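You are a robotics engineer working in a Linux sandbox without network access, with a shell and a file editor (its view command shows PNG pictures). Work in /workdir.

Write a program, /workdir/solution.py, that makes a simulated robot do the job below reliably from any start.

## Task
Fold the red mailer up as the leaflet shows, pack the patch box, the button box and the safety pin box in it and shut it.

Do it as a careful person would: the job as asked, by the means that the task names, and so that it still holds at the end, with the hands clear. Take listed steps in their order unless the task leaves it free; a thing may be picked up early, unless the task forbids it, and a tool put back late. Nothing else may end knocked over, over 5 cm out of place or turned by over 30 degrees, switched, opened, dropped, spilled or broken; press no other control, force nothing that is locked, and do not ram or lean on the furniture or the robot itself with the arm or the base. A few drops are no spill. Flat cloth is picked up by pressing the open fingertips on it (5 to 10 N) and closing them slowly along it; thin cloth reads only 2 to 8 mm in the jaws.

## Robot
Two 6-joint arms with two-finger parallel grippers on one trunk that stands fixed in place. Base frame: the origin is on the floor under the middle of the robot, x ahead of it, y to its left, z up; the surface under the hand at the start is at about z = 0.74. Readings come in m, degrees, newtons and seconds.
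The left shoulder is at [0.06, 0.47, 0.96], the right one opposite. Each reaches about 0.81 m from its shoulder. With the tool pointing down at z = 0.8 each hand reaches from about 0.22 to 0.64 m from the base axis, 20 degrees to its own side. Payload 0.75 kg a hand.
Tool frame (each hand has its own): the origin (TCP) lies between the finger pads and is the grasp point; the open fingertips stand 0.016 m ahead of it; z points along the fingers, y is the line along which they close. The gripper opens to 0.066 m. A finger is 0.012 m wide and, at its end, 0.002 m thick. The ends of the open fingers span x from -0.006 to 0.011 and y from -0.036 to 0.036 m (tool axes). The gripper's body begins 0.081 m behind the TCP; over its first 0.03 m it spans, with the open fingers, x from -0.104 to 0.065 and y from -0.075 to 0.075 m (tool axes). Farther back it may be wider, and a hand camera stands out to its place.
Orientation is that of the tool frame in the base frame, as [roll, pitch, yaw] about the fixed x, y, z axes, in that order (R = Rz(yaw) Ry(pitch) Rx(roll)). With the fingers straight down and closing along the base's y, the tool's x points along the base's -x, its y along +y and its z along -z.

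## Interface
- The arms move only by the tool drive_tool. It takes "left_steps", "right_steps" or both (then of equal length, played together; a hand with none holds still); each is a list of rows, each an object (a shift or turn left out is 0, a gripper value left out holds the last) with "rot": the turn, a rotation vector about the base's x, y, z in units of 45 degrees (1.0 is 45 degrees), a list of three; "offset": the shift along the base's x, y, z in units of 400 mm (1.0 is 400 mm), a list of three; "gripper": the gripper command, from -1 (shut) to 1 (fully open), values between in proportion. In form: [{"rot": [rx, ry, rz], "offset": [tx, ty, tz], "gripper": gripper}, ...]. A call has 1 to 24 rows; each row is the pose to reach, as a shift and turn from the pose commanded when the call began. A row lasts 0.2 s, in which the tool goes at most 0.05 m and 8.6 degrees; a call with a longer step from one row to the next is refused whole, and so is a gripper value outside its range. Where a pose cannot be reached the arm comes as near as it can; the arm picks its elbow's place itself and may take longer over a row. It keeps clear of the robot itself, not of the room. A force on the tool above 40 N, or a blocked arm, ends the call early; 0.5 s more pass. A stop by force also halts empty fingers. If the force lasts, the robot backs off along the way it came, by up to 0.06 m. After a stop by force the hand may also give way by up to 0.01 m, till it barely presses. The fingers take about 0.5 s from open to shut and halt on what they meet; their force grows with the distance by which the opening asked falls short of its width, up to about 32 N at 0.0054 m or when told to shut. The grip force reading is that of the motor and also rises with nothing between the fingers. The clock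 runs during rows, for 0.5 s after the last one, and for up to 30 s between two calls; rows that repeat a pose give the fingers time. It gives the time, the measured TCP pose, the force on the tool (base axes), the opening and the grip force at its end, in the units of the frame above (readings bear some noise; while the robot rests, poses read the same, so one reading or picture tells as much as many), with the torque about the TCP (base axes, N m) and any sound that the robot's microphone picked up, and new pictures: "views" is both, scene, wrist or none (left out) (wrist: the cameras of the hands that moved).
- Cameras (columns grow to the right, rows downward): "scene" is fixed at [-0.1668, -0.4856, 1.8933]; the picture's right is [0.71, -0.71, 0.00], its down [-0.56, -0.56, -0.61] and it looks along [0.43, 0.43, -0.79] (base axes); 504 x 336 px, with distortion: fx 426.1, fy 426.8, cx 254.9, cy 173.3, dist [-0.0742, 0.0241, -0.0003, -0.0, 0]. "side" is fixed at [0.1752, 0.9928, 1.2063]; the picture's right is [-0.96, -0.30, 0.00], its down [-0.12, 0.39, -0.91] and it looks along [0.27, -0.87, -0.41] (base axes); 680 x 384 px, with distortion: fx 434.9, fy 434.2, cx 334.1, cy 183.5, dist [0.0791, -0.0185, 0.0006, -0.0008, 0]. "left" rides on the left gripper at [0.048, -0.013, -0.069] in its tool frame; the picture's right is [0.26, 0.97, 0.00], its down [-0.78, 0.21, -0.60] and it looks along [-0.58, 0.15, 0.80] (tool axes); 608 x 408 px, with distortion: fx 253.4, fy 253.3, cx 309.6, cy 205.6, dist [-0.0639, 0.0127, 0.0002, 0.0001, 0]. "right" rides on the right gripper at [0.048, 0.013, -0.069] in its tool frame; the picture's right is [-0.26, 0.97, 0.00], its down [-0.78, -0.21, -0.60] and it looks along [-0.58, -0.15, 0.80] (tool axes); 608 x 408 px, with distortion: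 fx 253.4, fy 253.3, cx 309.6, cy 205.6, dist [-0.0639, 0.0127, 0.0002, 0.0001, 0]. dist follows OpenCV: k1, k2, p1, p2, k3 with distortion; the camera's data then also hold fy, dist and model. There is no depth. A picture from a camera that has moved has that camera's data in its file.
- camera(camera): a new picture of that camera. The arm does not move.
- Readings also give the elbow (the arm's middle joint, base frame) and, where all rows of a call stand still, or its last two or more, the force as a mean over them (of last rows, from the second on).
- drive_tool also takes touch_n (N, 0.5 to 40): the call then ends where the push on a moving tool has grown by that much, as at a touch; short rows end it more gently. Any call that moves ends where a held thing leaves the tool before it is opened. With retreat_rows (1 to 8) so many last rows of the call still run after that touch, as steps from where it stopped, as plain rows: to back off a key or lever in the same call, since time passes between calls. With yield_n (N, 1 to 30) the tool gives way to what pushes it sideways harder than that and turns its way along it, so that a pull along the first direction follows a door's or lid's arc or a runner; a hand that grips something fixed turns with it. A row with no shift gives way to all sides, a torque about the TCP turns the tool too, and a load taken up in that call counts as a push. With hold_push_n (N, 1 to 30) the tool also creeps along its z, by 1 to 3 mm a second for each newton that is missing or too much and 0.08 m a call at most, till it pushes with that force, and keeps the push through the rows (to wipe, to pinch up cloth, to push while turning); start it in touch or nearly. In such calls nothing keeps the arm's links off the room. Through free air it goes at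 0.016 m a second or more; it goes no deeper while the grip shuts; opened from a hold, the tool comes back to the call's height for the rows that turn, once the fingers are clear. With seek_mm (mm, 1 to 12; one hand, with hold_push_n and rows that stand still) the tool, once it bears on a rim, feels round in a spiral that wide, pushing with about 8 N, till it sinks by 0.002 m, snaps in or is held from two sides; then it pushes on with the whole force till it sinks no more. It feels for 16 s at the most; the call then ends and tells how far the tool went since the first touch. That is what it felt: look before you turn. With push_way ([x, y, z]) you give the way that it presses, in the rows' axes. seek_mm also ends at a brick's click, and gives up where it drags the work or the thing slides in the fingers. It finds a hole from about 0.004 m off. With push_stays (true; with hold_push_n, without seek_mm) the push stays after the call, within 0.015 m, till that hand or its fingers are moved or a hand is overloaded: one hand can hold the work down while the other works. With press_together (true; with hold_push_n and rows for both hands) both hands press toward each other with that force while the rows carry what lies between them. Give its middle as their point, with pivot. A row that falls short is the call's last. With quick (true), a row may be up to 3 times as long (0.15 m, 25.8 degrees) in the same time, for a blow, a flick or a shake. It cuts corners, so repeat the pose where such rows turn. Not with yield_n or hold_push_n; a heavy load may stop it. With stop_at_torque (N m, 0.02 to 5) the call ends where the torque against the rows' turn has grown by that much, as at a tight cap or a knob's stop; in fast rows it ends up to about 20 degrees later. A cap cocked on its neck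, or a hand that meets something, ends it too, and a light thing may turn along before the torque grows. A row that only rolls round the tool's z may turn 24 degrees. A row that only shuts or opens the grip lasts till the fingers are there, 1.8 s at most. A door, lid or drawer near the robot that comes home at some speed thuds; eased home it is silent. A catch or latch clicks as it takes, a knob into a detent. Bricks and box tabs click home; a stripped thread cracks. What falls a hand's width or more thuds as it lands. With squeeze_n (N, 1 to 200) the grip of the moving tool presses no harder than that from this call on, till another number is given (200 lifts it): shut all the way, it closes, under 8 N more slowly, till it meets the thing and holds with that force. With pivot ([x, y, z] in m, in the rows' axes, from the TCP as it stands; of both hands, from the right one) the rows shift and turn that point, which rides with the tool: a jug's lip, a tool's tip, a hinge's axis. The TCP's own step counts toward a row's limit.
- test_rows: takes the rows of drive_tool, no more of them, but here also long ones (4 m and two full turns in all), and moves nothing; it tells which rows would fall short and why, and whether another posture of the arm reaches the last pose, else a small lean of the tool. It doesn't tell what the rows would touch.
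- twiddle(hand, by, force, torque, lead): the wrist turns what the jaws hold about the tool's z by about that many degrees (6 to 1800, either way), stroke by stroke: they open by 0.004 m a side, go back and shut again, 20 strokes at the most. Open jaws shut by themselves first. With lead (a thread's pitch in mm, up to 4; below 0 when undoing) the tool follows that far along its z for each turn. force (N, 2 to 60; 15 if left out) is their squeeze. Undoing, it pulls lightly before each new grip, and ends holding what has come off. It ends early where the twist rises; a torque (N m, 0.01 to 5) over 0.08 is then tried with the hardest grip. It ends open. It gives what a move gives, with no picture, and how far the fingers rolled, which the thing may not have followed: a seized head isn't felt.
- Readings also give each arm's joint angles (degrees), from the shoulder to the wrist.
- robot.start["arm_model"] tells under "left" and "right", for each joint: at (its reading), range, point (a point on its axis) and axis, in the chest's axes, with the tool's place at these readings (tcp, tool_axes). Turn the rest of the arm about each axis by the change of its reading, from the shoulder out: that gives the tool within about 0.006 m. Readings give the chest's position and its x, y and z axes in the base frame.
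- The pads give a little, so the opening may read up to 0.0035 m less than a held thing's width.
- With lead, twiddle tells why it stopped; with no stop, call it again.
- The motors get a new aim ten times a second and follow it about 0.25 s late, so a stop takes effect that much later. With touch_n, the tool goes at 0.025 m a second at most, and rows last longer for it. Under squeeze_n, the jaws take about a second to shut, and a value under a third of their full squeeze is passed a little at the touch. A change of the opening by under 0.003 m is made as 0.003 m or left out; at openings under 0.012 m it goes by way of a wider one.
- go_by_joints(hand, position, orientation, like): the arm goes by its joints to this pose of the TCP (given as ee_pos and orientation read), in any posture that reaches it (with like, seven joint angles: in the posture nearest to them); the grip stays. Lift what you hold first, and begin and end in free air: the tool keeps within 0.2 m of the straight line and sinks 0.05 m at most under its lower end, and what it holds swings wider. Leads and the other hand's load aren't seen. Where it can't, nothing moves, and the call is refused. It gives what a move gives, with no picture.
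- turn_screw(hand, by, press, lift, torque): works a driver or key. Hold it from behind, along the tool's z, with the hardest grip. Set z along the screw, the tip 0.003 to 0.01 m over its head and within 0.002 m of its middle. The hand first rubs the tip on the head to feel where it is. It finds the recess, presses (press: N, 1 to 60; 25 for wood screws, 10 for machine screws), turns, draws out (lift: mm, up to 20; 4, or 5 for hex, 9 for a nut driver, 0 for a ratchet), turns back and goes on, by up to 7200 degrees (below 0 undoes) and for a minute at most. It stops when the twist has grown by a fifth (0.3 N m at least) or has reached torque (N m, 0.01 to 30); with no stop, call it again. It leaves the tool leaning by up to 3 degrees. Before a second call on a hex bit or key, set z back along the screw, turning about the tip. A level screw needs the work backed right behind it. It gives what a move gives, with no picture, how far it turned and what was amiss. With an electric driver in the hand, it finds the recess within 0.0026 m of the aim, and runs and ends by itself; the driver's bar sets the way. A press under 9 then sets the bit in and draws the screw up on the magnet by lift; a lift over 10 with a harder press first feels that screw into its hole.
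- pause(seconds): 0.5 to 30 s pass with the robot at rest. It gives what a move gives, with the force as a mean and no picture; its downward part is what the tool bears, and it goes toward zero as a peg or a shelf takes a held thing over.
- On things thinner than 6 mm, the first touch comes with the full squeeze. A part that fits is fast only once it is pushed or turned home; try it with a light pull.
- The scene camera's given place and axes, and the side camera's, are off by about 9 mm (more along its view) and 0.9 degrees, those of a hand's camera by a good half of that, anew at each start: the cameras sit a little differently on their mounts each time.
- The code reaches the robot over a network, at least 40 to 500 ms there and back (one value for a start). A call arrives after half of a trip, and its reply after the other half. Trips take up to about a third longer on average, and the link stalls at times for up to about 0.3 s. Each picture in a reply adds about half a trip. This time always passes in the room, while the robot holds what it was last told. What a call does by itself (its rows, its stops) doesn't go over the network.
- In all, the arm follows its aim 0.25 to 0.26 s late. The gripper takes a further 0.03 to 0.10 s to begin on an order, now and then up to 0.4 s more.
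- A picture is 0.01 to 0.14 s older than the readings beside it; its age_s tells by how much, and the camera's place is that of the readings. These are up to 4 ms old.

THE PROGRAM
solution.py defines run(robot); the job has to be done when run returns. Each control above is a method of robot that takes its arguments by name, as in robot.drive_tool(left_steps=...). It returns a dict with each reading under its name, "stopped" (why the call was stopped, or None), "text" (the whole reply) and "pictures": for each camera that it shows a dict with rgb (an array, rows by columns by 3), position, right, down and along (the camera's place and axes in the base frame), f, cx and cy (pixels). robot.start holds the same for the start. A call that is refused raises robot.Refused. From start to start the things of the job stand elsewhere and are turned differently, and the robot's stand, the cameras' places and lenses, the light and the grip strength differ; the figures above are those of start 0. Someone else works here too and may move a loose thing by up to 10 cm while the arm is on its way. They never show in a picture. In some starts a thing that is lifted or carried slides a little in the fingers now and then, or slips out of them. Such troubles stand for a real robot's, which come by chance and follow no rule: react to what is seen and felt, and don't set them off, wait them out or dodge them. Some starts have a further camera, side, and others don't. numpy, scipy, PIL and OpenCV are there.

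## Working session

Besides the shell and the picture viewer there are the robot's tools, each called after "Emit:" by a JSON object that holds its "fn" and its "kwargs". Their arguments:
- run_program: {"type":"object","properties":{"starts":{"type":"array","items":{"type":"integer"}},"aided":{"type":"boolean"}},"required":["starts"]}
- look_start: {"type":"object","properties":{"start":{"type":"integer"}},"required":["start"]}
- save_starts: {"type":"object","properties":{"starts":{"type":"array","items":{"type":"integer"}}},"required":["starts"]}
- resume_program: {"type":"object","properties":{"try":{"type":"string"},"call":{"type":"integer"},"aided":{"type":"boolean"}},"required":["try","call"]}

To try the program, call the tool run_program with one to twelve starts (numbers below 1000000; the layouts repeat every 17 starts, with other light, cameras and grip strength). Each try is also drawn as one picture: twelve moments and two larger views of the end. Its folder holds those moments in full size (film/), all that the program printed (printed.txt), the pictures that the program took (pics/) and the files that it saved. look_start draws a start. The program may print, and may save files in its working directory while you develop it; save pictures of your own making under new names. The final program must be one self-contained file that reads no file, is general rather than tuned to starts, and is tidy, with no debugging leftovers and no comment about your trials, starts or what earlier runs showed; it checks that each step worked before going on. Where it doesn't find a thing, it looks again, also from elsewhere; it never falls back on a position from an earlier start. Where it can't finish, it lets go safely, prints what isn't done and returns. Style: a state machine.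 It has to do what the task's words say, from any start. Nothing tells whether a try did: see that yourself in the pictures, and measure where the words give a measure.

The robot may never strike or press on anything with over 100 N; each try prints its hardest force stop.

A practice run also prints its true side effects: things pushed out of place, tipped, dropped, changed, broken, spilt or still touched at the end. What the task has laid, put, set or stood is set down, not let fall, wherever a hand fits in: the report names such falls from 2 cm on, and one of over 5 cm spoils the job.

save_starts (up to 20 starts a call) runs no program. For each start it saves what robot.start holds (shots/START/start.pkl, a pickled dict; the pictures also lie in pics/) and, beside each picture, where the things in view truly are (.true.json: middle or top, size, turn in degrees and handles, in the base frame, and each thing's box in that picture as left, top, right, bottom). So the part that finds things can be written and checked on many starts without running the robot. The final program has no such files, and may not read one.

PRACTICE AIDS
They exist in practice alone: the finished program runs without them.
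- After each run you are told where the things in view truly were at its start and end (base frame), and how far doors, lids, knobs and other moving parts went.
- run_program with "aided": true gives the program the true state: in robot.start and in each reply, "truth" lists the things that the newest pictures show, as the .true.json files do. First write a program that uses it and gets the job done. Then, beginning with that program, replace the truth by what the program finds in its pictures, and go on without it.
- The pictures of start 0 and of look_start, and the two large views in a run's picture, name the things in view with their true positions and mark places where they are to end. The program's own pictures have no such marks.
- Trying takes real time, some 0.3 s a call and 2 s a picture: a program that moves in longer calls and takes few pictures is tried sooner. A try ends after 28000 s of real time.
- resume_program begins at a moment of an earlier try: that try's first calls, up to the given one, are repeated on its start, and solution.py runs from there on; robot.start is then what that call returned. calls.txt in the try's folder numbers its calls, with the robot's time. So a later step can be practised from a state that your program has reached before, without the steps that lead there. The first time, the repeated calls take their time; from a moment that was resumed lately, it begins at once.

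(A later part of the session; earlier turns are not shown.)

```bash
cd /workdir; cat src/b2_models.py
```

```text
def fit_shape(views, shape, x, slack, reaches):
    """Fits the parameters x of a jointed shape to its edges in several pictures, which may each be a little off.

    Gives the parameters, their spread, and for each edge point that was sought its part and if it was hit."""
    start, x, size = A(x, float), A(x, float), len(x)
    views = [copy.copy(view) for view in views]
    slack = np.concatenate([slack, *(np.repeat(view.slack, 3) for view in views)])
    gone = np.zeros(len(slack))
    for reach in reaches:
        Rs, ts = shape.frames(x)
        nudged = [shape.frames(x + e * 1e-4) for e in np.eye(size)]
        dR, dt = A([R - Rs for R, _ in nudged]) / 1e-4, A([t - ts for _, t in nudged]) / 1e-4
        rows, misses, parts, seen = [np.zeros((0, len(slack)))], [[]], [[]], [np.zeros(0, bool)]
        for i, view in enumerate(views):
            pixels = int(np.clip(view.K[0, 0] * reach / np.linalg.norm(ts[0] - view.t), 3, 45))
            for rate, part, P, along, outward in shape.edges(view, Rs, ts):
                if len(P) == 0:
                    continue
                Q = (P - view.t) @ view.R
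                uv, n = view.normals(Q, along @ view.R, outward @ view.R)
                found, good = find_edges(view, uv, n, pixels, rate)
                G = view.gradients(Q, n)
                local = np.einsum('nj,njk->nk', P - ts[part], Rs[part])
                J = np.zeros((len(P), len(slack)))
                J[:, :size] = np.einsum('nj,mnj->nm', G @ view.R.T,
                                        np.einsum('mnjk,nk->mnj', dR[:, part], local) + dt[:, part])
                J[:, size + 6 * i:size + 6 * i + 6] = -np.hstack([G, np.cross(Q, G)])
                rows.append(J[good])
                misses.append(np.sum((found - uv) * n, 1)[good])
                parts.append(part)
                seen.append(good)
        J, miss, step = np.vstack(rows), np.concatenate(misses), np.zeros(len(slack))
        for _ in range(8):
            left = miss - J @ step
            scale = max(0.6, 1.5 * np.median(abs(left))) if len(left) else 1
            weight = 1 / (1 + (left / scale) ** 2) ** 2 / (2 * scale) ** 2
            info = J.T @ (J * weight[:, None]) + np.diag(slack ** -2.0)
            step = np.linalg.solve(info, J.T @ (weight * miss) - gone / slack ** 2)
        gone += step
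        x = start + gone[:size]
        for view, v in zip(views, step[size:].reshape(-1, 6)):
            view.t, view.R = view.t + view.R @ v[:3], view.R @ rotm(v[3:])
    hit = np.concatenate(seen)
    hit[hit.copy()] = abs(miss - J @ step) < 1.2
    return x, np.sqrt(np.diag(np.linalg.inv(info)))[:size], np.concatenate(parts).astype(int), hit


class Mailer:
    """The mailer as a jointed shape; its parameters are x, y, yaw and the angles of all creases."""

    names = list(PANELS)
    hulls = [cv2.convexHull(p[3].astype('float32'))[:, 0].astype(float) for p in PANELS.values()]
    part, points, normals, creased = outline_points()

    def frames(self, x):
        place, frames = Place(*x[:3]), panel_frames(dict(zip(self.names[1:], x[3:]))).values()
        return A([place.R @ R for R, _ in frames]), A([place.t + place.R @ (t + R[:, 2] * CARD / 2) for R, t in frames])

    def depth(self, eye, rays, Rs, ts):
        """How far along each ray the first panel lies."""
        first = np.full(len(rays), np.inf)
        for hull, R, t in zip(self.hulls, Rs, ts):
            origin, way = (eye - t) @ R, rays @ R
            far = -origin[2] / (way[:, 2] + 1e-12)
            out = (np.roll(hull, -1, 0) - hull)[:, ::-1] * [1, -1]
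            within = np.all((origin[:2] + way[:, :2] * far[:, None]) @ out.T < np.sum(out * hull, 1), 1)
            first = np.where(within & (far > 0), np.minimum(first, far), first)
        return first

    def edges(self, view, Rs, ts):
        """The edges in view: those with no card behind them, and cut edges that show as lines on card."""
        R = Rs[self.part]
        P = np.einsum('njk,nk->nj', R, self.points) + ts[self.part]
        out, up = np.einsum('njk,nk->nj', R, self.normals), R[:, :, 2]
        along, ray, far = np.cross(up, out), P - view.t, np.linalg.norm(P - view.t, axis=1)
        across = np.cross(along, ray)
        across *= (np.sign(np.sum(across * out, 1)) / np.linalg.norm(across, axis=1))[:, None]
        pixel, band = far / view.K[0, 0], CARD * abs(np.sum(across * up, 1))
        facing = (np.sum(ray * out, 1) < 0) & ~self.creased
        inner, here, close, outer = (self.depth(view.t, ray + across * (gap + k * pixel)[:, None], Rs, ts) * far - far
                                     for gap, k in ((0, -3), (-0.0002, 0), (0.0006, 0), (CARD / 2, 2.5)))
        outer = np.minimum(close, outer)
        shown = (here > -0.003) & np.isfinite(inner) & view.sees(P)
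        rim = shown & np.isinf(outer)
        line = shown & facing & (outer > 0.008) & ~rim & (band > 0.5 * pixel) & (band < 6.5 * pixel)
        edge = P + across * np.where(self.creased, CARD / 2, band * np.where(facing, -0.1, 0.5))[:, None]
        return [(card_on_light, self.part[rim], edge[rim], along[rim], across[rim]),
                (cut_on_card, self.part[line], P[line], along[line], across[line])]

    def belied(self, view, x):
        """For each panel, at how many points of its outline the picture has table inside or card outside."""
        _, part, P, _, across = self.edges(view, *self.frames(x))[0]
        if len(P) == 0:
            return np.zeros(len(self.names))
        step = across * 4 * np.linalg.norm(P - view.t, axis=1, keepdims=True) / view.K[0, 0]
        inner, outer = view.sample(view.project(A([P - step, P + step])))
        return np.bincount(part, is_table(inner) | (is_card(outer) & (outer[:, 0] > 45)), len(self.names))


def fit_mailer(views, place, angles, loose, far=0.012):
    """The mailer's place and crease angles as the pictures show them; loose: how far each angle may be off."""
    shape = Mailer()
    creases = shape.names[1:]
    x, spread, part, hit = fit_shape(
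        views, shape, [place.x, place.y, place.yaw] + [angles.get(k, 0) for k in creases],
        [far, far, far * 300] + [loose.get(k, 0.7) for k in creases], (far, far * 0.6, 0.005, 0.003, 0.002))
    wrong = sum(shape.belied(view, x) for view in views)
    return dict(place=Place(*x[:3]), angles=dict(zip(creases, x[3:])), wrong=dict(zip(shape.names, wrong)),
                vague=max(spread[0], spread[1], spread[2] / 500), hits=int(hit.sum()), sought=len(hit),
                score=hit.sum() - wrong.sum())


def amend(views, best, loose):
    """Improves a fit that the pictures belie, by trying other places and other angles for the creases in question."""
    for _ in range(5):
        place, angles, creases = best['place'], best['angles'], set()
        for panel in (panel for panel, count in best['wrong'].items() if count > 10):
            while panel:
                creases.add(panel)
                panel = PANELS[panel][0]
        fits = [fit_mailer(views, place, angles | {crease: angles[crease] + change}, loose | {crease: 6})
                for crease in creases - {'base'} for change in (-11, 11)]
        if sum(best['wrong'].values()) > 50:
            fits += [fit_mailer(views, Place(*(A([place.x, place.y, place.yaw]) + change)), angles, loose)
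                     for sign in (1, -1) for change in sign * np.diag([0.012, 0.012, 6])]
        fit = max(fits, key=lambda other: other['score'], default=best)
        if fit['score'] < best['score'] + 15:
            break
        best = fit
    return best


class Carton:
    """One of the small boxes as a shape; its parameters are its place, its yaw and its pitch."""

    def __init__(self, name, size, paint):
        self.name, self.size, self.paint = name, A(size) / 1000, paint
        self.centre, self.yaw, self.pitch, self.on_card = None, 0.0, 0.0, False

    def frames(self, x):
        return A([rz(x[3]) @ rot(EY, x[4])]), A([x[:3]])

    def edges(self, view, Rs, ts):
        """The edges of its silhouette."""
        eye, half, found = (view.t - ts[0]) @ Rs[0], self.size / 2, []
        for i, j, k in ((0, 1, 2), (1, 2, 0), (2, 0, 1)):
            for a, b in ((1, 1), (1, -1), (-1, 1), (-1, -1)):
                if (a * eye[j] > half[j]) != (b * eye[k] > half[k]):
                    out = a * np.eye(3)[j] + b * np.eye(3)[k]
                    for s in np.arange(0.003 - half[i], half[i] - 0.002, 0.003):
                        found.append((out * half + s * np.eye(3)[i], np.eye(3)[i], out))
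        P, along, out = (A(column) @ Rs[0].T for column in zip(*found))
        seen = view.sees(P + ts[0])
        return [(self.on_ground, np.zeros(seen.sum(), int), P[seen] + ts[0], along[seen], out[seen])]

    def on_ground(self, c):
        """Rates each step of the profiles c as a change from this box, which may glare, to what it lies on."""
        own = self.paint(c)
        if self.on_card:
            ground, inside = is_card(c) & ~own, own | ((c.min(2) > 45) & (redness(c) < 0.1))
        else:
            ground, inside = (is_table(c) | is_card(c)) & ~own, own | is_white(c)
        ok = (inside[:, :-14] | inside[:, 2:-12] | inside[:, 4:-10]) & ground[:, 12:-2] & ground[:, 14:]
        tint = c / (c.sum(2, keepdims=True) + 12)
        score = np.where(ok, abs(tint[:, 5:-9] - tint[:, 9:-5]).sum(2), -9)
        beyond = tint[np.arange(len(c)), score.argmax(1) + 13]
        return score, 500 * abs(tint - beyond[:, None]).sum(2)

    def footprint(self, margin=(0, 0)):
        """Points that cover its outline from above."""
        x, y = self.size[:2] / 2 + margin
        grid = np.stack(np.meshgrid(np.linspace(-x, x, 9), np.linspace(-y, y, 5), [0]), -1).reshape(-1, 3)
        return self.centre + grid @ rz(self.yaw).T

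    def moved(self, centre, yaw):
        other = copy.copy(self)
        other.centre, other.yaw = centre, yaw
        return other

    def covers(self, P, margin=(0, 0)):
        """Which of the points lie over or under it."""
        return np.all(abs((P - self.centre) @ rz(self.yaw))[..., :2] < self.size[:2] / 2 + margin, -1)

    def fit(self, views, centre, yaw, held=False):
        """Takes the pose that the pictures show near the given one, if they show the box there."""
        fits = [fit_shape(views, self, [*centre, yaw, self.pitch if held else 0],
                          [far, far, 0.008 if held else 0.002, 8, 10 if held else 0.3], (far, far * 0.6, 0.003, 0.002))
                for far in (0.008, 0.018)]
        x, spread, _, hit = max(fits, key=lambda fit: fit[3].sum())
        if hit.sum() < (20 if held else 30) or max(spread[:2]) > 0.003:
            return False
        self.centre, self.yaw, self.pitch = x[:3], x[3], x[4]
        return True

    def find(self, views, height=0.0):
        """Searches the pictures for it, lying flat at this height over the table."""
        top = TABLE + height + self.size[2]
        own, other = np.zeros((2, *GRID.shape[:2]), 'float32')
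        for view in views:
            c = from_above(view, top)
            paint = self.paint(c)
            own += paint
            other += 0.5 * is_white(c) - ((is_table(c) | is_card(c)) & ~paint)
        half = self.size[:2] / 2
        for _ in range(3):
            score, centre, yaw = best_match(own + other, lambda P: np.where(
                np.all(abs(P) < half, -1), 1, -0.5 * np.all(abs(P) < half + 0.012, -1)), 0.07, range(0, 180, 6),
                cv2.blur(own, (15, 15)) > 0.08)
            if centre is None:
                break
            if self.fit(views, [*centre, top - self.size[2] / 2], yaw):
                return True
            own[np.linalg.norm(GRID - centre, axis=2) < 0.05] = 0
        return False


def from_above(view, height=TABLE):
    """The colours that a picture shows on a level plane, cell by cell; black where it does not see."""
    P = CELLS + EZ * (height - TABLE)
    steep = view.t[2] - height > 0.4 * np.linalg.norm(P - view.t, axis=2)
    return view.sample(view.project(P)) * (view.sees(P) & steep)[..., None]


def best_match(evidence, template, radius, yaws, allowed=True):
    """The score, the place and the yaw at which a template agrees best with the evidence on the grid."""
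    span = np.arange(-round(radius / CELL), round(radius / CELL) + 1) * CELL
    P, best = np.stack(np.meshgrid(span, span, indexing='ij'), -1), (0, None, None)
    for yaw in yaws:
        kernel = template(P @ rz(yaw)[:2, :2]).astype('float32')
        score = cv2.filter2D(evidence.astype('float32'), -1, kernel, borderType=cv2.BORDER_CONSTANT) * allowed
        if score.max() > best[0]:
            best = score.max(), GRID[np.unravel_index(score.argmax(), score.shape)], yaw
    return best


def under_mailer(P, names=PANELS, margin=0.0):
    """Which of the points, given in metres in the mailer's frame, lie on these panels of the flat blank."""
    within = np.zeros(P.shape[:-1], bool)
    for name, hull in zip(Mailer.names, Mailer.hulls):
        if name in names:
            out = A([unit(d) for d in np.roll(hull, -1, 0) - hull])[:, ::-1] * [1, -1]
            within |= np.all(P[..., :2] @ out.T < np.sum(out * hull, 1) + margin, -1)
    return within


def gap_to_mailer(P, place, angles):
    """How near the points come to any panel."""
    P, gap = place.local(P) / 1000, np.inf
    for hull, (R, t) in zip(Mailer.hulls, panel_frames(angles).values()):
        Q, out = (P - t) @ R, A([unit(d) for d in np.roll(hull, -1, 0) - hull])[:, ::-1] * [1, -1]
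        beside = (Q[:, :2] @ out.T - np.sum(out * hull, 1)).max(1)
        gap = min(gap, np.hypot(np.maximum(beside, 0), Q[:, 2] - CARD / 2).min() - CARD / 2)
    return gap


def find_blank(views):
    """Searches the pictures for the flat blank."""
    evidence = sum(is_card(c) * 1.0 - is_table(c) for c in map(from_above, views))
    score, centre, yaw = best_match(evidence, lambda P: under_mailer(P, margin=0.001), 0.33, range(-180, 180, 4))
    return Place(*centre, yaw) if score * CELL ** 2 > 0.04 else None


def bare_table(view):
    """The cells of the grid in which a picture shows the table's own colour."""
    c = cv2.blur(from_above(view), (2, 2))
    tint, green = c / (c.sum(2, keepdims=True) + 1e-6) - 1 / 3, is_table(c)
    if green.sum() < 500:
        return green & False
    usual = np.median(tint[green], 0)
    return green & (np.linalg.norm(tint - usual, axis=2) < 0.55 * np.linalg.norm(usual))


def cells(grid, P):
    """The values of a grid at these points."""
    i, j = np.moveaxis(np.round((P[..., :2] - GRID[0, 0]) / CELL).astype(int), -1, 0)
    return grid[np.clip(i, 0, grid.shape[0] - 1), np.clip(j, 0, grid.shape[1] - 1)]


def clearance(free):
    """How far each cell of a grid lies from the nearest one that is not free."""
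    return cv2.distanceTransform(free.astype('uint8'), cv2.DIST_L2, 5) * CELL


def make_cartons():
    return [Carton('patch box', (95, 52, 16), is_yellow), Carton('button box', (70, 46, 16), is_blue),
            Carton('safety pin box', (60, 40, 16), is_green)]
```

```bash
cd /workdir; cat src/c_arm.py
```

```text
PLAY = A([0.19, 0.47, 0.42, 0.2, 0.21, 0.22])
PLAY_PER_LOAD = A([0, 0.09, 0, 0, 0, 0])
SAG_PER_LOAD = A([0, 0.205, 0.09, 0.68, 0.38, 0])
GIVE = A([0.44, 0.2, 0.2, 0.7, 0.42, 2.0])
TIP_IN_TOOL = A([0.0033, 0, 0.0162])
UPPER_ARM, FOREARM, HAND = A([0.05955, 0, 0.3]), 0.3, 0.1997
OPEN = 0.066


def flipped(q):
    """The joint angles that give the same pose with the wrist bent the other way."""
    return wrap(q * [1, 1, 1, 1, -1, 1] + [0, 0, 0, 180, 0, 180])


class SceneCamera:
    """The fixed camera and the correction found for its place."""

    side, slack, blur = 'scene', (0.0012, 0.0006), (3e-4, 2e-4)
    doubts = A([0.01] * 3 + [0.015] * 3)

    def __init__(self, start):
        view = View(start['pictures']['scene'])
        self.given = self.t, self.R = view.t, view.R
        self.sights = []

    def adjust(self, v):
        self.t, self.R = self.given[0] + v[:3], rotm(v[3:]) @ self.given[1]
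        return []

    def camera(self, q=None):
        return self.t, self.R


class Arm:
    """One arm: its kinematics, the corrections found for them, its readings and its last command.

    The tip frame has the tool's axes and lies midway between the very ends of the fingers."""

    slack, blur, far = (0.0007, 0.003), (3e-4, 1e-3), 0.61
    doubts = A([0.7, 0.7, 0.8, 2.0, 2.0, 4.0] + [0.002] * 3 + [0.005] * 3 + [0.01] * 3)

    def __init__(self, side, start):
        self.side, self.s = side, 1 if side == 'left' else -1
        model = start['arm_model'][side]
        self.shoulder = A(model['point'][1]) + A(start['chest position']).round(3)
        self.limits = np.delete(A(model['range']), 2, 0)
        self.offsets, self.shift = np.zeros(6), np.zeros(3)
        self.read(start)
        view = View(start['pictures'][side])
        p, R = self.forward(self.q)
        self.lens_R, self.lens_t = R.T @ view.R, R.T @ (view.t - p)
        self.lens_given = self.lens_R, self.lens_t
        self.tip_R, self.tip_t = self.lens_R.T, self.lens_R.T @ (TIP_IN_TOOL - self.lens_t)
        self.grip, self.push = OPEN, np.zeros(3)
        self.command, self.aim, self.way, self.trim = (p, R), self.q.copy(), np.zeros(6), np.zeros(6)
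        self.goal = self.tip()
        self.sights, self.finger_fits, self.clicks = [], [], 0

    def adjust(self, v):
        """Takes these corrections, and gives how badly the fingertips that were seen would then sit on the hand."""
        self.offsets, self.shift = v[:6], v[6:9]
        self.lens_t, self.lens_R = self.lens_given[1] + v[9:12], rotm(v[12:]) @ self.lens_given[0]
        return (self.lens_t + self.lens_R @ self.tip_t - TIP_IN_TOOL) / 0.0005 if self.finger_fits else []

    def chain(self, q):
        R1 = rz(-self.s * q[0])
        R2 = R1 @ rot(EY, q[1])
        R3 = R2 @ rot(EY, q[2])
        R4 = R3 @ rz(-self.s * q[3])
        R = R4 @ rot(EY, q[4]) @ rz(-self.s * q[5])
        elbow = self.shoulder + R2 @ UPPER_ARM
        wrist = elbow + R3[:, 2] * FOREARM
        axes = A([-self.s * EZ, R1[:, 1], R1[:, 1], -self.s * R3[:, 2], R4[:, 1], -self.s * R[:, 2]])
        return A([self.shoulder, self.shoulder, elbow, wrist, wrist, wrist]), axes, wrist + R[:, 2] * HAND, R

    def forward(self, q):
        return self.chain(q)[2:]

    def jacobian(self, q):
        points, axes, p, _ = self.chain(q)
        return np.vstack([np.cross(axes, p - points).T, axes.T]) * math.radians(1)

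    def inverse(self, p, R, like=None):
        """Joint angles for a pose of the tool: with the wrist bent down, or nearest to the angles `like`."""
        w = p - R[:, 2] * HAND - self.shoulder
        a, b, d = np.linalg.norm(UPPER_ARM), FOREARM, np.linalg.norm(w)
        if d > a + b:
            return None
        azimuth = math.degrees(math.atan2(w[1], w[0]))
        upper = math.degrees(math.acos(w[2] / d) - math.acos((a * a + d * d - b * b) / (2 * a * d)))
        bend = 180 - math.degrees(math.acos((a * a + b * b - d * d) / (2 * a * b)))
        kink = math.degrees(math.atan2(UPPER_ARM[0], UPPER_ARM[2]))
        M = (rz(azimuth) @ rot(EY, upper + bend)).T @ R
        wrist = np.degrees([math.atan2(M[1, 2], M[0, 2]), math.acos(np.clip(M[2, 2], -1, 1)),
                            math.atan2(M[2, 1], -M[2, 0])])
        q = A([-self.s * azimuth, upper - kink, bend + kink,
               -self.s * wrist[0], wrist[1], -self.s * wrist[2]])
        if like is None:
            return q
        ways = [like + wrap(v - like) for v in (q, flipped(q))]
        return min(ways, key=lambda v: abs(v - like).sum())

    def read(self, reply):
        """Takes in a reply; the joint angles are sharpened by the finer reading of the tool's pose."""
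        q = np.delete(A(reply[self.side + '_joint angles'], float), 2)
        seen = Rotation.from_euler('xyz', reply[self.side + '_orientation'], degrees=True).as_matrix()
        p, R = self.forward(q)
        weight = np.repeat([1 / 1e-4, 1 / 7e-4], 3)
        J = self.jacobian(q) * weight[:, None]
        miss = np.append(A(reply[self.side + '_ee_pos']) - p, rotv(seen @ R.T)) * weight
        self.q = q + np.linalg.solve(J.T @ J + np.eye(6) / 0.04 ** 2, J.T @ miss)
        self.width, self.squeeze = reply[self.side + '_width'], reply[self.side + '_grip_force']
        self.force = A(reply[self.side + '_contact_force'])

    def camera(self, q=None):
        p, R = self.forward((self.q if q is None else q) + self.offsets)
        return p + self.shift + R @ self.lens_t, R @ self.lens_R

    def tip(self, q=None):
        p, R = self.camera(q)
        return p + R @ self.tip_t, R @ self.tip_R

    def solve(self, p, R, like=None):
        """The joint readings at which the tip frame truly has this pose, or None."""
        tool = R @ self.tip_R.T @ self.lens_R.T
        q = self.inverse(p - R @ self.tip_R.T @ self.tip_t - tool @ self.lens_t - self.shift, tool, like)
        if q is None:
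            return None
        q = q - self.offsets
        return q if np.all(q > self.limits[:, 0] + 2) and np.all(q < self.limits[:, 1] - 1.5) else None

    def loads(self, q):
        """The torques that the arm's own weight puts on its joints."""
        points, axes, p, R = self.chain(q)
        shoulder, elbow, wrist = points[1:4]
        masses = ((0.8, shoulder + (elbow - shoulder) * 0.7), (0.32, elbow + (wrist - elbow) * 0.35),
                  (0.42, elbow + (wrist - elbow) * 0.85), (0.115, wrist + R[:, 2] * 0.045),
                  (0.6, p + R @ A([-0.02, 0, -0.1])))
        return A([sum(axes[j] @ np.cross(c - points[j], -9.81 * m * EZ) for m, c in masses[max(j - 1, 0):])
                  for j in range(6)])

    def give(self, q, push):
        """How far the soft joints must be commanded beyond q for the fingertips to push with this force."""
        points, axes, p, R = self.chain(q)
        return GIVE * (np.cross(axes, p + R @ TIP_IN_TOOL - points) @ push)

    def lead(self, q):
        """The tool pose to command so that the joints, which sag and trail by their friction, come to q.

        The shoulder of a hand that bears down is always led downward, lest the hand lose its hold."""
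        change = q - self.aim
        moves = abs(change) > 0.04
        self.trim = np.where(moves & (change * self.way < 0), 0, self.trim)
        self.way = np.where(moves, np.sign(change), self.way)
        if self.push[2] < -7:
            self.way[1] = 1
        self.aim = np.where(moves, q, self.aim)
        load = self.loads(q)
        return self.forward(q + (PLAY + PLAY_PER_LOAD * abs(load)) * self.way - SAG_PER_LOAD * load + self.trim)

    def halt(self):
        """Notes that the robot has stopped this arm and now commands it to where it is."""
        self.command, self.goal, self.aim = self.forward(self.q), self.tip(), self.q.copy()
        self.push, self.trim = np.zeros(3), np.zeros(6)

    def correct(self):
        """Has the next command take out what the joints of a hand in free air are still short of."""
        q = self.solve(*self.goal, self.aim)
        miss = q - self.q
        off = abs(miss) > 0.07
        self.trim = np.where(off, np.where(miss * self.way > 0, self.trim + miss, 0), self.trim)
        self.way, self.aim = np.where(off, np.sign(miss), self.way), q

    def reaches(self, poses):
        """Whether the hand can go through these poses in turn, away from its limits, the stand and the leaflet."""
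        q = None
        for p, R, *_ in poses:
            q = self.solve(p, R, q)
            if q is None or q[1] > 64 or q[2] < 28 or abs(q[4]) < 12 or abs(q[5]) > 166:
                return False
            x, _, z = (p + HAND_POINTS @ R.T).T
            if np.any((x < 0.2) & (z < 0.845)) or np.any(x > self.far + 0.3 * (z - TABLE)):
                return False
        return True

    def find_fingers(self, view):
        """Finds where the fingertips lie before the hand's camera."""
        fits = [fit_pose(view, self.tip_R, self.tip_t + A([across, 0, deeper]), lambda eye: finger_edges(self.width),
                         finger_on_light, (40, 25, 12, 6, 3), (0.005, 0.01))
                for across, deeper in itertools.product((0, -0.006, 0.006), (0, -0.009, 0.009))]
        fit = max(filter(None, fits), key=lambda found: found['hits'], default=None)
        if fit and fit['hits'] > 60:
            self.finger_fits.append(np.append(fit['t'], rotv(fit['R'] @ self.lens_given[0])))
            usual = np.median(self.finger_fits, 0)
            self.tip_R, self.tip_t = rotm(usual[3:]) @ self.lens_given[0].T, usual[:3]
            self.goal = self.tip(self.aim)


def calibrate(eyes, places):
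    """Fits joint offsets, camera mounts and the blank's places to all sights of the flat blank.

    Gives the places and by how much the sights still disagree."""
    cuts = np.cumsum([len(eye.doubts) for eye in eyes])

    def shifted(x):
        return [Place(p.x + dx / 100, p.y + dy / 100, p.yaw + turn)
                for p, (dx, dy, turn) in zip(places, x[cuts[-1]:].reshape(-1, 3))]

    def misses(x):
        moved, out = shifted(x), [x[:cuts[-1]], x[cuts[-1]:] / 10]
        for eye, v in zip(eyes, np.split(x, cuts)):
            out.append(eye.adjust(v * eye.doubts))
            for q, index, fit, root in eye.sights:
                t, R = eye.camera(q)
                dR = R.T @ moved[index].R @ fit['R'].T
                out.append(root @ np.append(R.T @ (moved[index].t - t) - dR @ fit['t'], rotv(dR)))
        return np.concatenate(out)

    best = least_squares(misses, np.zeros(cuts[-1] + 3 * len(places)), loss='soft_l1', f_scale=2, max_nfev=100)
    return shifted(best.x), math.sqrt(np.mean(misses(best.x)[len(best.x):] ** 2))


def sight(eye, q, view, place, index):
    """Notes how this camera sees the flat blank, for the calibration."""
    fit = fit_blank(view, place)
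    if fit:
        spread = np.linalg.inv(fit['info']) * 0.8 ** 2 + np.diag(np.repeat(eye.blur, 3) ** 2)
        eye.sights.append((q, index, fit, np.linalg.cholesky(np.linalg.inv(spread)).T))
    return fit


def hand_points(gap):
    """Points on the fingers and the body of a hand, in its tip frame."""
    points = [(x, s * (gap * 500 + y), -d) for d in range(0, 98, 6) for s in (1, -1)
              for x in np.linspace(-4.9 - 0.357 * d, 4.9 + 0.205 * d, 5) for y in (0.097 * d, 2.3 + 0.415 * d)]
    for low, high in (((-32, -77, -127), (32, 77, -97)), ((-104, -22, -150), (-30, 22, -97)),
                      ((32, -28, -115), (65, 28, -85))):
        points += itertools.product(*(np.linspace(a, b, (b - a) // 9 + 2) for a, b in zip(low, high)))
    return A(points) / 1000


HAND_POINTS = hand_points(OPEN)


class Rig:
    """Both arms, moved along paths of their true fingertips."""

    def __init__(self, robot):
        self.robot = robot
        self.left, self.right = Arm('left', robot.start), Arm('right', robot.start)
        self.arms = (self.left, self.right)

    def take(self, reply):
        for arm in self.arms:
            arm.read(reply)
        return reply

    def wait(self, seconds):
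        self.take(self.robot.pause(seconds=seconds))

    def look(self, *eyes):
        self.wait(0.5)
        views = [View(self.robot.camera(camera=eye.side)['pictures'][eye.side]) for eye in eyes]
        for eye, view in zip(eyes, views):
            (view.t, view.R), view.slack = eye.camera(), eye.slack
        return views

    def move(self, arm, *path, step=0.025, turn=6.0, carrying=False, **options):
        """Goes through waypoints (point, axes, opening, push); None keeps a value, and no push is none."""
        rows, last = [], (*arm.goal, arm.grip, arm.push)
        for leg, point in enumerate(path, 1):
            p0, R0, grip0, push0 = last
            p, R, grip, push = last = [old if new is None else new for new, old in zip((*point, np.zeros(3)), last)]
            count = math.ceil(max(1, np.linalg.norm(p - p0) / step, turn_between(R0, R) / turn,
                                  np.linalg.norm(push - push0) / 6) - 1e-3)
            shares = np.arange(1, count + 1) / count
            if leg == len(path):
                shares = np.append(shares[:-1], 1 - A([0.45, 0.15, 0]) / count)
            for s in shares:
                pose = p0 + (p - p0) * s, rotm(rotv(R @ R0.T) * s) @ R0
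                q = arm.solve(*pose, rows[-1][1] if rows else arm.aim)
                if q is None:
                    raise Stopped(arm, f'the {arm.side} hand cannot reach {pose[0].round(3)}')
                rows.append((pose, q, grip0 + (grip - grip0) * s, push0 + (push - push0) * s))
        first, size = 0, math.ceil(len(rows) / math.ceil(len(rows) / 24))
        while first < len(rows):
            (p0, R0), steps = arm.command, []
            for arm.goal, q, arm.grip, arm.push in rows[first:first + size]:
                arm.command = p, R = self.within_row(arm.command, arm.lead(q + arm.give(q, arm.push)))
                steps.append(dict(offset=((p - p0) / 0.4).tolist(), rot=(rotv(R @ R0.T) / math.radians(45)).tolist(),
                                  gripper=float(np.clip(2 * arm.grip / OPEN - 1, -1, 1))))
            reply = self.take(self.robot.drive_tool(**{arm.side + '_steps': steps}, **options))
            arm.clicks += sum(line.count('click') for line in reply['text'].split('\n') if 'heard' in line)
            if not reply['stopped'] and 'short by' not in reply['text']:
                first += size
                continue
            row = re.search(r'row (\d+).*held thing', reply['stopped'] or '')
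            if carrying or not row:
                arm.halt()
                raise Stopped(arm, reply['stopped'] or f'the {arm.side} hand fell short')
            self.jump(arm, arm.tip(), arm.q)
            first = min(first + int(row.group(1)), len(rows) - 1)

    @staticmethod
    def within_row(old, new):
        share = min(1, 0.049 / (np.linalg.norm(new[0] - old[0]) + 1e-9),
                    8.5 / (turn_between(old[1], new[1]) + 1e-9))
        return old[0] + (new[0] - old[0]) * share, rotm(rotv(new[1] @ old[1].T) * share) @ old[1]

    def jump(self, arm, pose, like=None):
        """Goes by the joints through free air; afterwards the commanded pose is known exactly."""
        q = arm.solve(*pose[:2], like)
        if q is None:
            raise Stopped(arm, f'the {arm.side} hand cannot reach {pose[0].round(3)}')
        arm.aim, arm.trim = arm.q.copy(), np.zeros(6)
        tool, axes = arm.lead(q)
        try:
            reply = self.take(self.robot.go_by_joints(
                hand=arm.side, position=tool.tolist(), like=np.insert(q, 2, 0).tolist(),
                orientation=Rotation.from_matrix(axes).as_euler('xyz', degrees=True).tolist()))
        except self.robot.Refused as refusal:
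            arm.aim = arm.q.copy()
            raise Stopped(arm, str(refusal)) from refusal
        if reply['stopped']:
            arm.halt()
            raise Stopped(arm, reply['stopped'])
        arm.command, arm.goal, arm.push = (tool, axes), tuple(pose[:2]), np.zeros(3)

    def settle(self, arm):
        """Takes out what is left of the error of a hand that hangs in free air."""
        for allowed in (0.001, 0.001, 0.0012, 0.0015, 0.002, 0.0025):
            p, R = arm.tip()
            if np.linalg.norm(p - arm.goal[0]) < allowed and turn_between(R, arm.goal[1]) < 1.2:
                return
            arm.correct()
            self.move(arm, (None, None, None))
```

```bash
cd /workdir; cat src/d_bench.py src/g_job.py
```

```text
MIDDLE = Place(0.38, 0.01, 0)
TRAY = dict(front=88, back=88, lid=-13, lfe=90, lbe=90, rfe=90, rbe=90, lo=90, lt=90, li=90, ro=90, rt=90, ri=90)
UPRIGHT = 87.3
FRONT_VIEW = (-130, 100, 200), aim(0, 2, 90)
SIGHTS = ((0, 10, 0, 0.3), (-35, 20, -40, 0.24), (35, 20, 40, 0.24), (0, 35, 0, 0.2), (-60, 5, 30, 0.3),
          (60, 5, -30, 0.3), (-20, 25, 70, 0.22), (20, 25, -70, 0.22))


def carried(panel, angles, point, R, *rest):
    """A pose that is given on the flat blank, taken along with this panel."""
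    return (on(panel, point, angles), panel_frames(angles)[panel][0] @ R, *rest)


def lower_at(point, R, grip):
    """The pose that puts the lower of the two fingertips at this point."""
    return point + R[:, 1] * np.sign(R[2, 1]) * grip / 2, R, grip


def behind(mm, point, R, *rest):
    """The same pose, drawn back along the fingers."""
    return (point - R[:, 2] * mm, R, *rest)


def pressing(point, R, grip, force):
    """The two poses in which a hand meets something from above and then bears down on it."""
    return [(point, R, grip), (point, R, grip, -EZ * force)]


def on_flat_wall(s, angles):
    """A hold on an inner side wall of the flat blank. A hold is the way to its place and the moves made there."""
    R = aim(30, 40)
    return [((-10, s * 205, z), R, 66) for z in (70, 15)], pressing((-10, s * 205, 6.2), R, 66, 20)


def on_base(s, angles):
    """A hold on the base, astride a pair of ears."""
    R = aim(0, 0, 180)
    way = [((x, s * y, z), R, 66) for x, y, z in ((-60, 150, 160), (-15, 85, 130), (-15, 85, 12))]
    return way, pressing((-15, s * 85, 3), R, 66, 18)


def on_front_wall(s, angles):
    """A hold that pinches the front wall from above and sets it upright."""
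    found, upright = (carried('front', dict(front=a), (-113, s * 60, 1.5), aim(0, 90, -90 * s))
                      for a in (angles['front'], UPRIGHT - 1))
    way = [((-80, s * 150, 160), found[1], 36), behind(60, *found, 36), (*found, 36)]
    return way, [(*found, 0)] * 3 + pressing(*upright, 0, 5)


def on_back_ear(s, angles):
    """A hold on the base, in which the fingers have first pinched the back ear and so drawn the back wall upright."""
    R, spot = aim(0, 12, 180), A([10, s * 95, 5])
    found = spot + EZ * 48 * max(0, cosd(angles['back']) - cosd(UPRIGHT))
    way = [((-60, s * 150, 160), R, 40), ((-12, s * 95, 115), R, 40), (found + [-2, 0, 10], R, 40), (found, R, 40)]
    return way, [(found, R, 0)] * 3 + pressing(spot, R, 0, 15)


def round_wall(s, angles):
    """A hold that pinches a finished side wall from above."""
    R = aim(0, 0, 180)
    way = [((x, s * y, z), R, 40) for x, y, z in ((-60, 150, 160), (-25, 95, 130), (-25, 95, 50))]
    return way, [((-25, s * 95, 50), R, 0)] * 2 + pressing((-25, s * 95, 50), R, 0, 12)


def round_front(s, angles):
    """A hold that pinches the front wall of the finished tray from above, clear of the lid and its flaps."""
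    R = rot(EY, 90) @ aim(0, 90, -90 * s)
    way = [((x, s * y, z), R, 30) for x, y, z in ((-85, 150, 150), (-66, 35, 110), (-59, 35, 85), (-59, 35, 54))]
    return way, [((-59, s * 35, 54), R, 0)] * 2 + pressing((-59, s * 35, 54), R, 0, 14)


def on_wall(s, angles):
    """A hold on top of a finished side wall, from outside."""
    R = aim(-90 * s, 62)
    return [((-10, s * y, z), R, 66) for y, z in ((144, 105), (94, 88))], pressing((-10, s * 94, 80.3), R, 66, 12)


class Bench:
    """What is known of the table and the things on it, with the moves and looks that all steps share."""

    def __init__(self, robot):
        self.rig = Rig(robot)
        self.left, self.right = self.rig.arms
        self.scene = SceneCamera(robot.start)
        self.place, self.places = None, []
        self.angles = dict.fromkeys(Mailer.names[1:], 0.0)
        self.free = np.zeros(GRID.shape[:2], bool)
        self.holds, self.misses = {}, 0

    def vary(self, *values):
        """Another of these values each time that the present step has failed."""
        return values[self.misses % len(values)]

    def go(self, arm, *path, **options):
        self.rig.move(arm, *(self.place.pose(*pose) for pose in path), **options)

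    def jump(self, arm, pose, flip=False):
        p, R, *_ = self.place.pose(*pose)
        self.rig.jump(arm, (p, R), flipped(arm.inverse(p - R @ TIP_IN_TOOL, R)) if flip else None)

    def other(self, arm):
        return self.left if arm is self.right else self.right

    def rest(self, arm):
        """Takes the hand up and out of the way."""
        self.rig.jump(arm, (A([0.3, arm.s * 0.4, 1.0]), aim(0, 0)))

    def stand_by(self, arm):
        """Takes the hand to where its camera looks into the mailer from the side."""
        self.jump(arm, ((-30, arm.s * 215, 185), aim(-90 * arm.s, 30)))
        if arm.grip < OPEN:
            self.rig.move(arm, (None, None, OPEN))

    def hold(self, arm, grasp):
        """Has this hand hold the mailer in the given way, and takes the other hand off it."""
        if self.holds.get(arm.side, (None,))[0] is not grasp:
            self.let_go(arm)
            way, contact = ([self.place.pose(*pose) for pose in part] for part in grasp(arm.s, self.angles))
            self.rig.jump(arm, way[0])
            self.rig.move(arm, *way)
            self.rig.settle(arm)
            self.holds[arm.side] = grasp, [contact[-1][:3], *[(*contact[-1][:2], way[-1][2])] * 2, *way[::-1]]
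            self.rig.move(arm, *contact, step=0.005)
        self.let_go(self.other(arm))

    def let_go(self, arm):
        if arm.side in self.holds:
            self.rig.move(arm, *self.holds.pop(arm.side)[1])
            self.stand_by(arm) if self.place.near(MIDDLE, 0.08, 20) else self.rest(arm)

    def hands_off(self):
        for arm in self.rig.arms:
            self.let_go(arm)

    def back_off(self, arm):
        """Frees a hand from whatever it was doing."""
        self.holds.pop(arm.side, None)
        p, R = arm.tip()
        grip = min(arm.width + 0.014, OPEN)
        self.rig.move(arm, (p, R, grip), (p - R[:, 2] * 0.09, R, grip), step=0.012, squeeze_n=200)
        self.rig.move(arm, (arm.goal[0] + EZ * max(0, 0.9 - arm.goal[0][2]), R, grip))

    def gaze(self, arm, target, swing, tilt, roll, height):
        """A pose within reach from which the hand's camera sees the target, or the table short of it."""
        toward = unit((target - arm.shoulder) * [1, 1, 0])
        R = aim(math.degrees(math.atan2(toward[1], toward[0])) + swing, tilt, roll)
        ray = R @ [-0.22, 0, 0.975]
        p = target + ray * height / ray[2] - R @ [0.044, 0, -0.085]
        for short in np.arange(0, 0.4, 0.02):
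            pose = p - toward * short, R
            if 0.25 < pose[0][0] < 0.54 and arm.reaches([pose]):
                return pose
        return None

    def spot_blank(self):
        """Searches the table for the flat blank, first with the fixed camera and then with the hands'."""
        for eyes in ([self.scene], [self.scene, *self.rig.arms]):
            views = self.rig.look(*eyes)
            self.place = find_blank(views)
            if self.place and fit_blank(views[0], self.place):
                return views[0]
        return None

    def take_sights(self, counts):
        """Looks at the flat blank from many sides, which calibrates arms and cameras and maps the free table."""
        for arm in self.rig.arms:
            self.rest(arm)
        first = self.spot_blank()
        if first is None:
            return False
        eyes, index, looks = (self.scene, *self.rig.arms), len(self.places), [(self.scene, None, first)]
        for arm, count in zip(self.rig.arms, counts):
            for way in SIGHTS[:count]:
                pose = self.gaze(arm, self.place.at(20, arm.s * 50, 0), *way)
                if pose:
                    self.rig.jump(arm, pose)
                    view, = self.rig.look(arm)
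                    looks.append((arm, arm.q, view))
                    arm.find_fingers(view)
            self.rest(arm)
        looks.append((self.scene, None, *self.rig.look(self.scene)))
        places = self.places + [self.place]
        for _ in range(2):
            for eye in eyes:
                eye.sights = [s for s in eye.sights if s[1] < index]
            for eye, q, view in looks:
                view.t, view.R = eye.camera(q)
                sight(eye, q, view, places[index], index)
            places, miss = calibrate(eyes, places)
        for arm in self.rig.arms:
            arm.goal = arm.tip(arm.aim)
        if miss > 2 or len(self.left.sights) < 4:
            return False
        self.place, self.places = places[index], places
        for eye, q, view in looks:
            view.t, view.R = eye.camera(q)
            self.free |= bare_table(view)
        self.free |= under_mailer(self.place.local(CELLS) / 1000, margin=0.008)
        return True

    def survey(self, *arms, **guesses):
        """Measures the mailer's place and creases; guesses: sets of angles to try for creases that were moved."""
        loose = {k: 1.0 if abs(a) < 4 else 3.0 for k, a in self.angles.items()} | dict.fromkeys(guesses, 10.0)
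        starts = [dict(zip(guesses, values)) for values in zip(*guesses.values())] or [{}]
        views = self.rig.look(self.scene, *arms)

        def likeliest(place, angles):
            fits = [fit_mailer(views, place, angles | start, loose) for start in starts]
            return max(fits, key=lambda fit: fit['score'] + 12 * (fit is fits[0]))

        first = likeliest(self.place, self.angles)
        best = amend(views, first, loose)
        if best['score'] < 0.2 * best['sought'] or best['vague'] > 0.002:
            best = amend(views, self.search(views, best, loose), loose)
        if best is not first:
            best = max(likeliest(best['place'], best['angles']), best, key=lambda fit: fit['score'] - 12 * (fit is best))
        self.place = best['place']
        for crease, angle in best['angles'].items():
            if crease in ('front', 'back', 'lid', *guesses) or crease[-1] == 'e' or abs(angle - self.angles[crease]) > 8:
                self.angles[crease] = angle
        return best

    def review(self, creases):
        """After a failure, measures the mailer afresh, taking nothing for granted about these creases."""
        self.hands_off()
        if self.place.near(MIDDLE, 0.08, 20):
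            arms = self.rig.arms
            for arm in arms:
                self.stand_by(arm)
        else:
            arms = [self.left]
            self.rest(self.right)
            self.jump(self.left, FRONT_VIEW)
        self.survey(*arms)
        for crease in creases:
            self.survey(*arms, **{crease: (self.angles[crease], *range(0, 110, 18))})

    def search(self, views, best, loose):
        """Looks for a mailer that is not where it was left."""
        for dx, dy in itertools.product(np.arange(-0.09, 0.1, 0.03), repeat=2):
            fit = fit_mailer(views, Place(self.place.x + dx, self.place.y + dy, self.place.yaw), best['angles'],
                             loose, 0.025)
            best = fit if fit['score'] > best['score'] + 40 else best
        if best['hits'] < 40:
            raise Trouble('the mailer cannot be made out')
        return best

    def pinches(self, arm, low, high):
        """Whether the opening of the hand lies between these millimetres."""
        return low < arm.width * 1000 < high
State = collections.namedtuple('State', 'name step arguments creases fallback', defaults=((), None, None))


class Job(Folds, Boxes):
    """The state machine.

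    When a state's step works, the next state follows. When it fails, the creases that it may have changed are
    measured again, and its fallback state follows, or else the same one."""

    def states(self):
        L, R = self.left, self.right
        patch, button, pins = self.cartons
        table = [State('find the blank', self.take_sights, [(8, 6)]), State('find the boxes', self.find_boxes)]
        table += [State(f'set the {box.name} aside', self.park, [box]) for box in (button, patch, pins)]
        table += [State('slide the blank', self.bring_to_station, [], []),
                  State('measure the blank', self.take_sights, [(4, 8)]),
                  State('lift the wing', self.lift_wing, [], []),
                  State('fold the back wall', self.fold_back_wall, [], ['back', 'lid'], 'lift the wing'),
                  State('lift the front edge', self.lift_front_edge, [], []),
                  State('fold the front wall', self.fold_front_wall, [], ['front'], 'lift the front edge'),
                  State('shift the tray', self.shift_tray, [], [])]
        table += [State(f'fold the {arm.side} {wall} ear', self.fold_ear, [arm, wall], [arm.side[0] + wall[0] + 'e'])
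                  for arm in (L, R) for wall in ('front', 'back')]
        table += [State('lean the lid back', self.lean_lid_back, [R], []),
                  State('right the front wall', self.right_front_wall, [R], [])]
        for arm in (R, L):
            wall, creases = f'the {arm.side} wall', [arm.side[0] + k for k in 'oti']
            table += [State('raise ' + wall, self.raise_side_wall, [arm], creases[:1]),
                      State('roll ' + wall, self.roll_side_wall, [arm], creases),
                      State('lock ' + wall, self.lock_side_wall, [arm], creases, 'roll ' + wall)]
        table += [State('press the right wall home', self.lock_side_wall, [R], [])]
        for box in (patch, button):
            table += [State(f'pack the {box.name}', self.pack, [box], []),
                      State(f'stow the {box.name}', self.stow, [box], [])]
        table += [State(f'pack the {pins.name}', self.pack, [pins], []),
                  State('tidy the row of boxes', self.tidy_row, [], []),
                  State('fold the tuck flap', self.fold_tuck, [R], ['tuck']),
                  State('fold the right wing', self.fold_wing, [R], ['rw']),
                  State('fold the left wing', self.fold_wing, [L], ['lw']),
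                  State('see that the lid is open', self.lift_lid, [R], ['lid', 'tuck']),
                  State('shut the lid', self.shut_lid, [L], ['lid', 'tuck'], 'see that the lid is open')]
        return table

    def bring_to_station(self):
        """Slides the blank to where both hands can work on its front and back walls."""
        for slack in (1, 1, 1.1, 1.2, 1.3):
            self.drag(self.station)
            if self.place.near(self.station, 0.009 * slack, 3 * slack):
                return True
        return False

    def attempt(self, state):
        """Runs the step of a state, and frees the hand if that is stopped."""
        try:
            return state.step(*state.arguments)
        except Stopped as stop:
            print(f'Stopped while trying to {state.name}: {stop}')
            self.put_back()
            self.back_off(stop.arm)
            return False

    def work(self, index=0):
        table = self.states()
        names, failures = [state.name for state in table], collections.Counter()
        try:
            while index < len(table):
                state = table[index]
                self.misses = failures[state.name]
                if self.attempt(state):
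                    index += 1
                    continue
                failures[state.name] += 1
                if failures[state.name] == 4:
                    raise Trouble(f'could not {state.name}')
                if state.creases is not None:
                    self.attempt(State('look at the mailer', self.review, [state.creases]))
                index = names.index(state.fallback or state.name)
        except (Trouble, Stopped) as trouble:
            print(f'Gave up: {trouble}. Not done: {", ".join(names[index:])}.')
        self.finish()

    def finish(self):
        """Lets go of everything and takes both hands away."""
        for step, arguments in ((self.put_back, []), (self.hands_off, []), (self.rest, [self.left]),
                                (self.rest, [self.right])):
            try:
                step(*arguments)
            except Stopped as stop:
                print(f'Stopped while taking the hands away: {stop}')


def run(robot):
    Job(robot).work()
```

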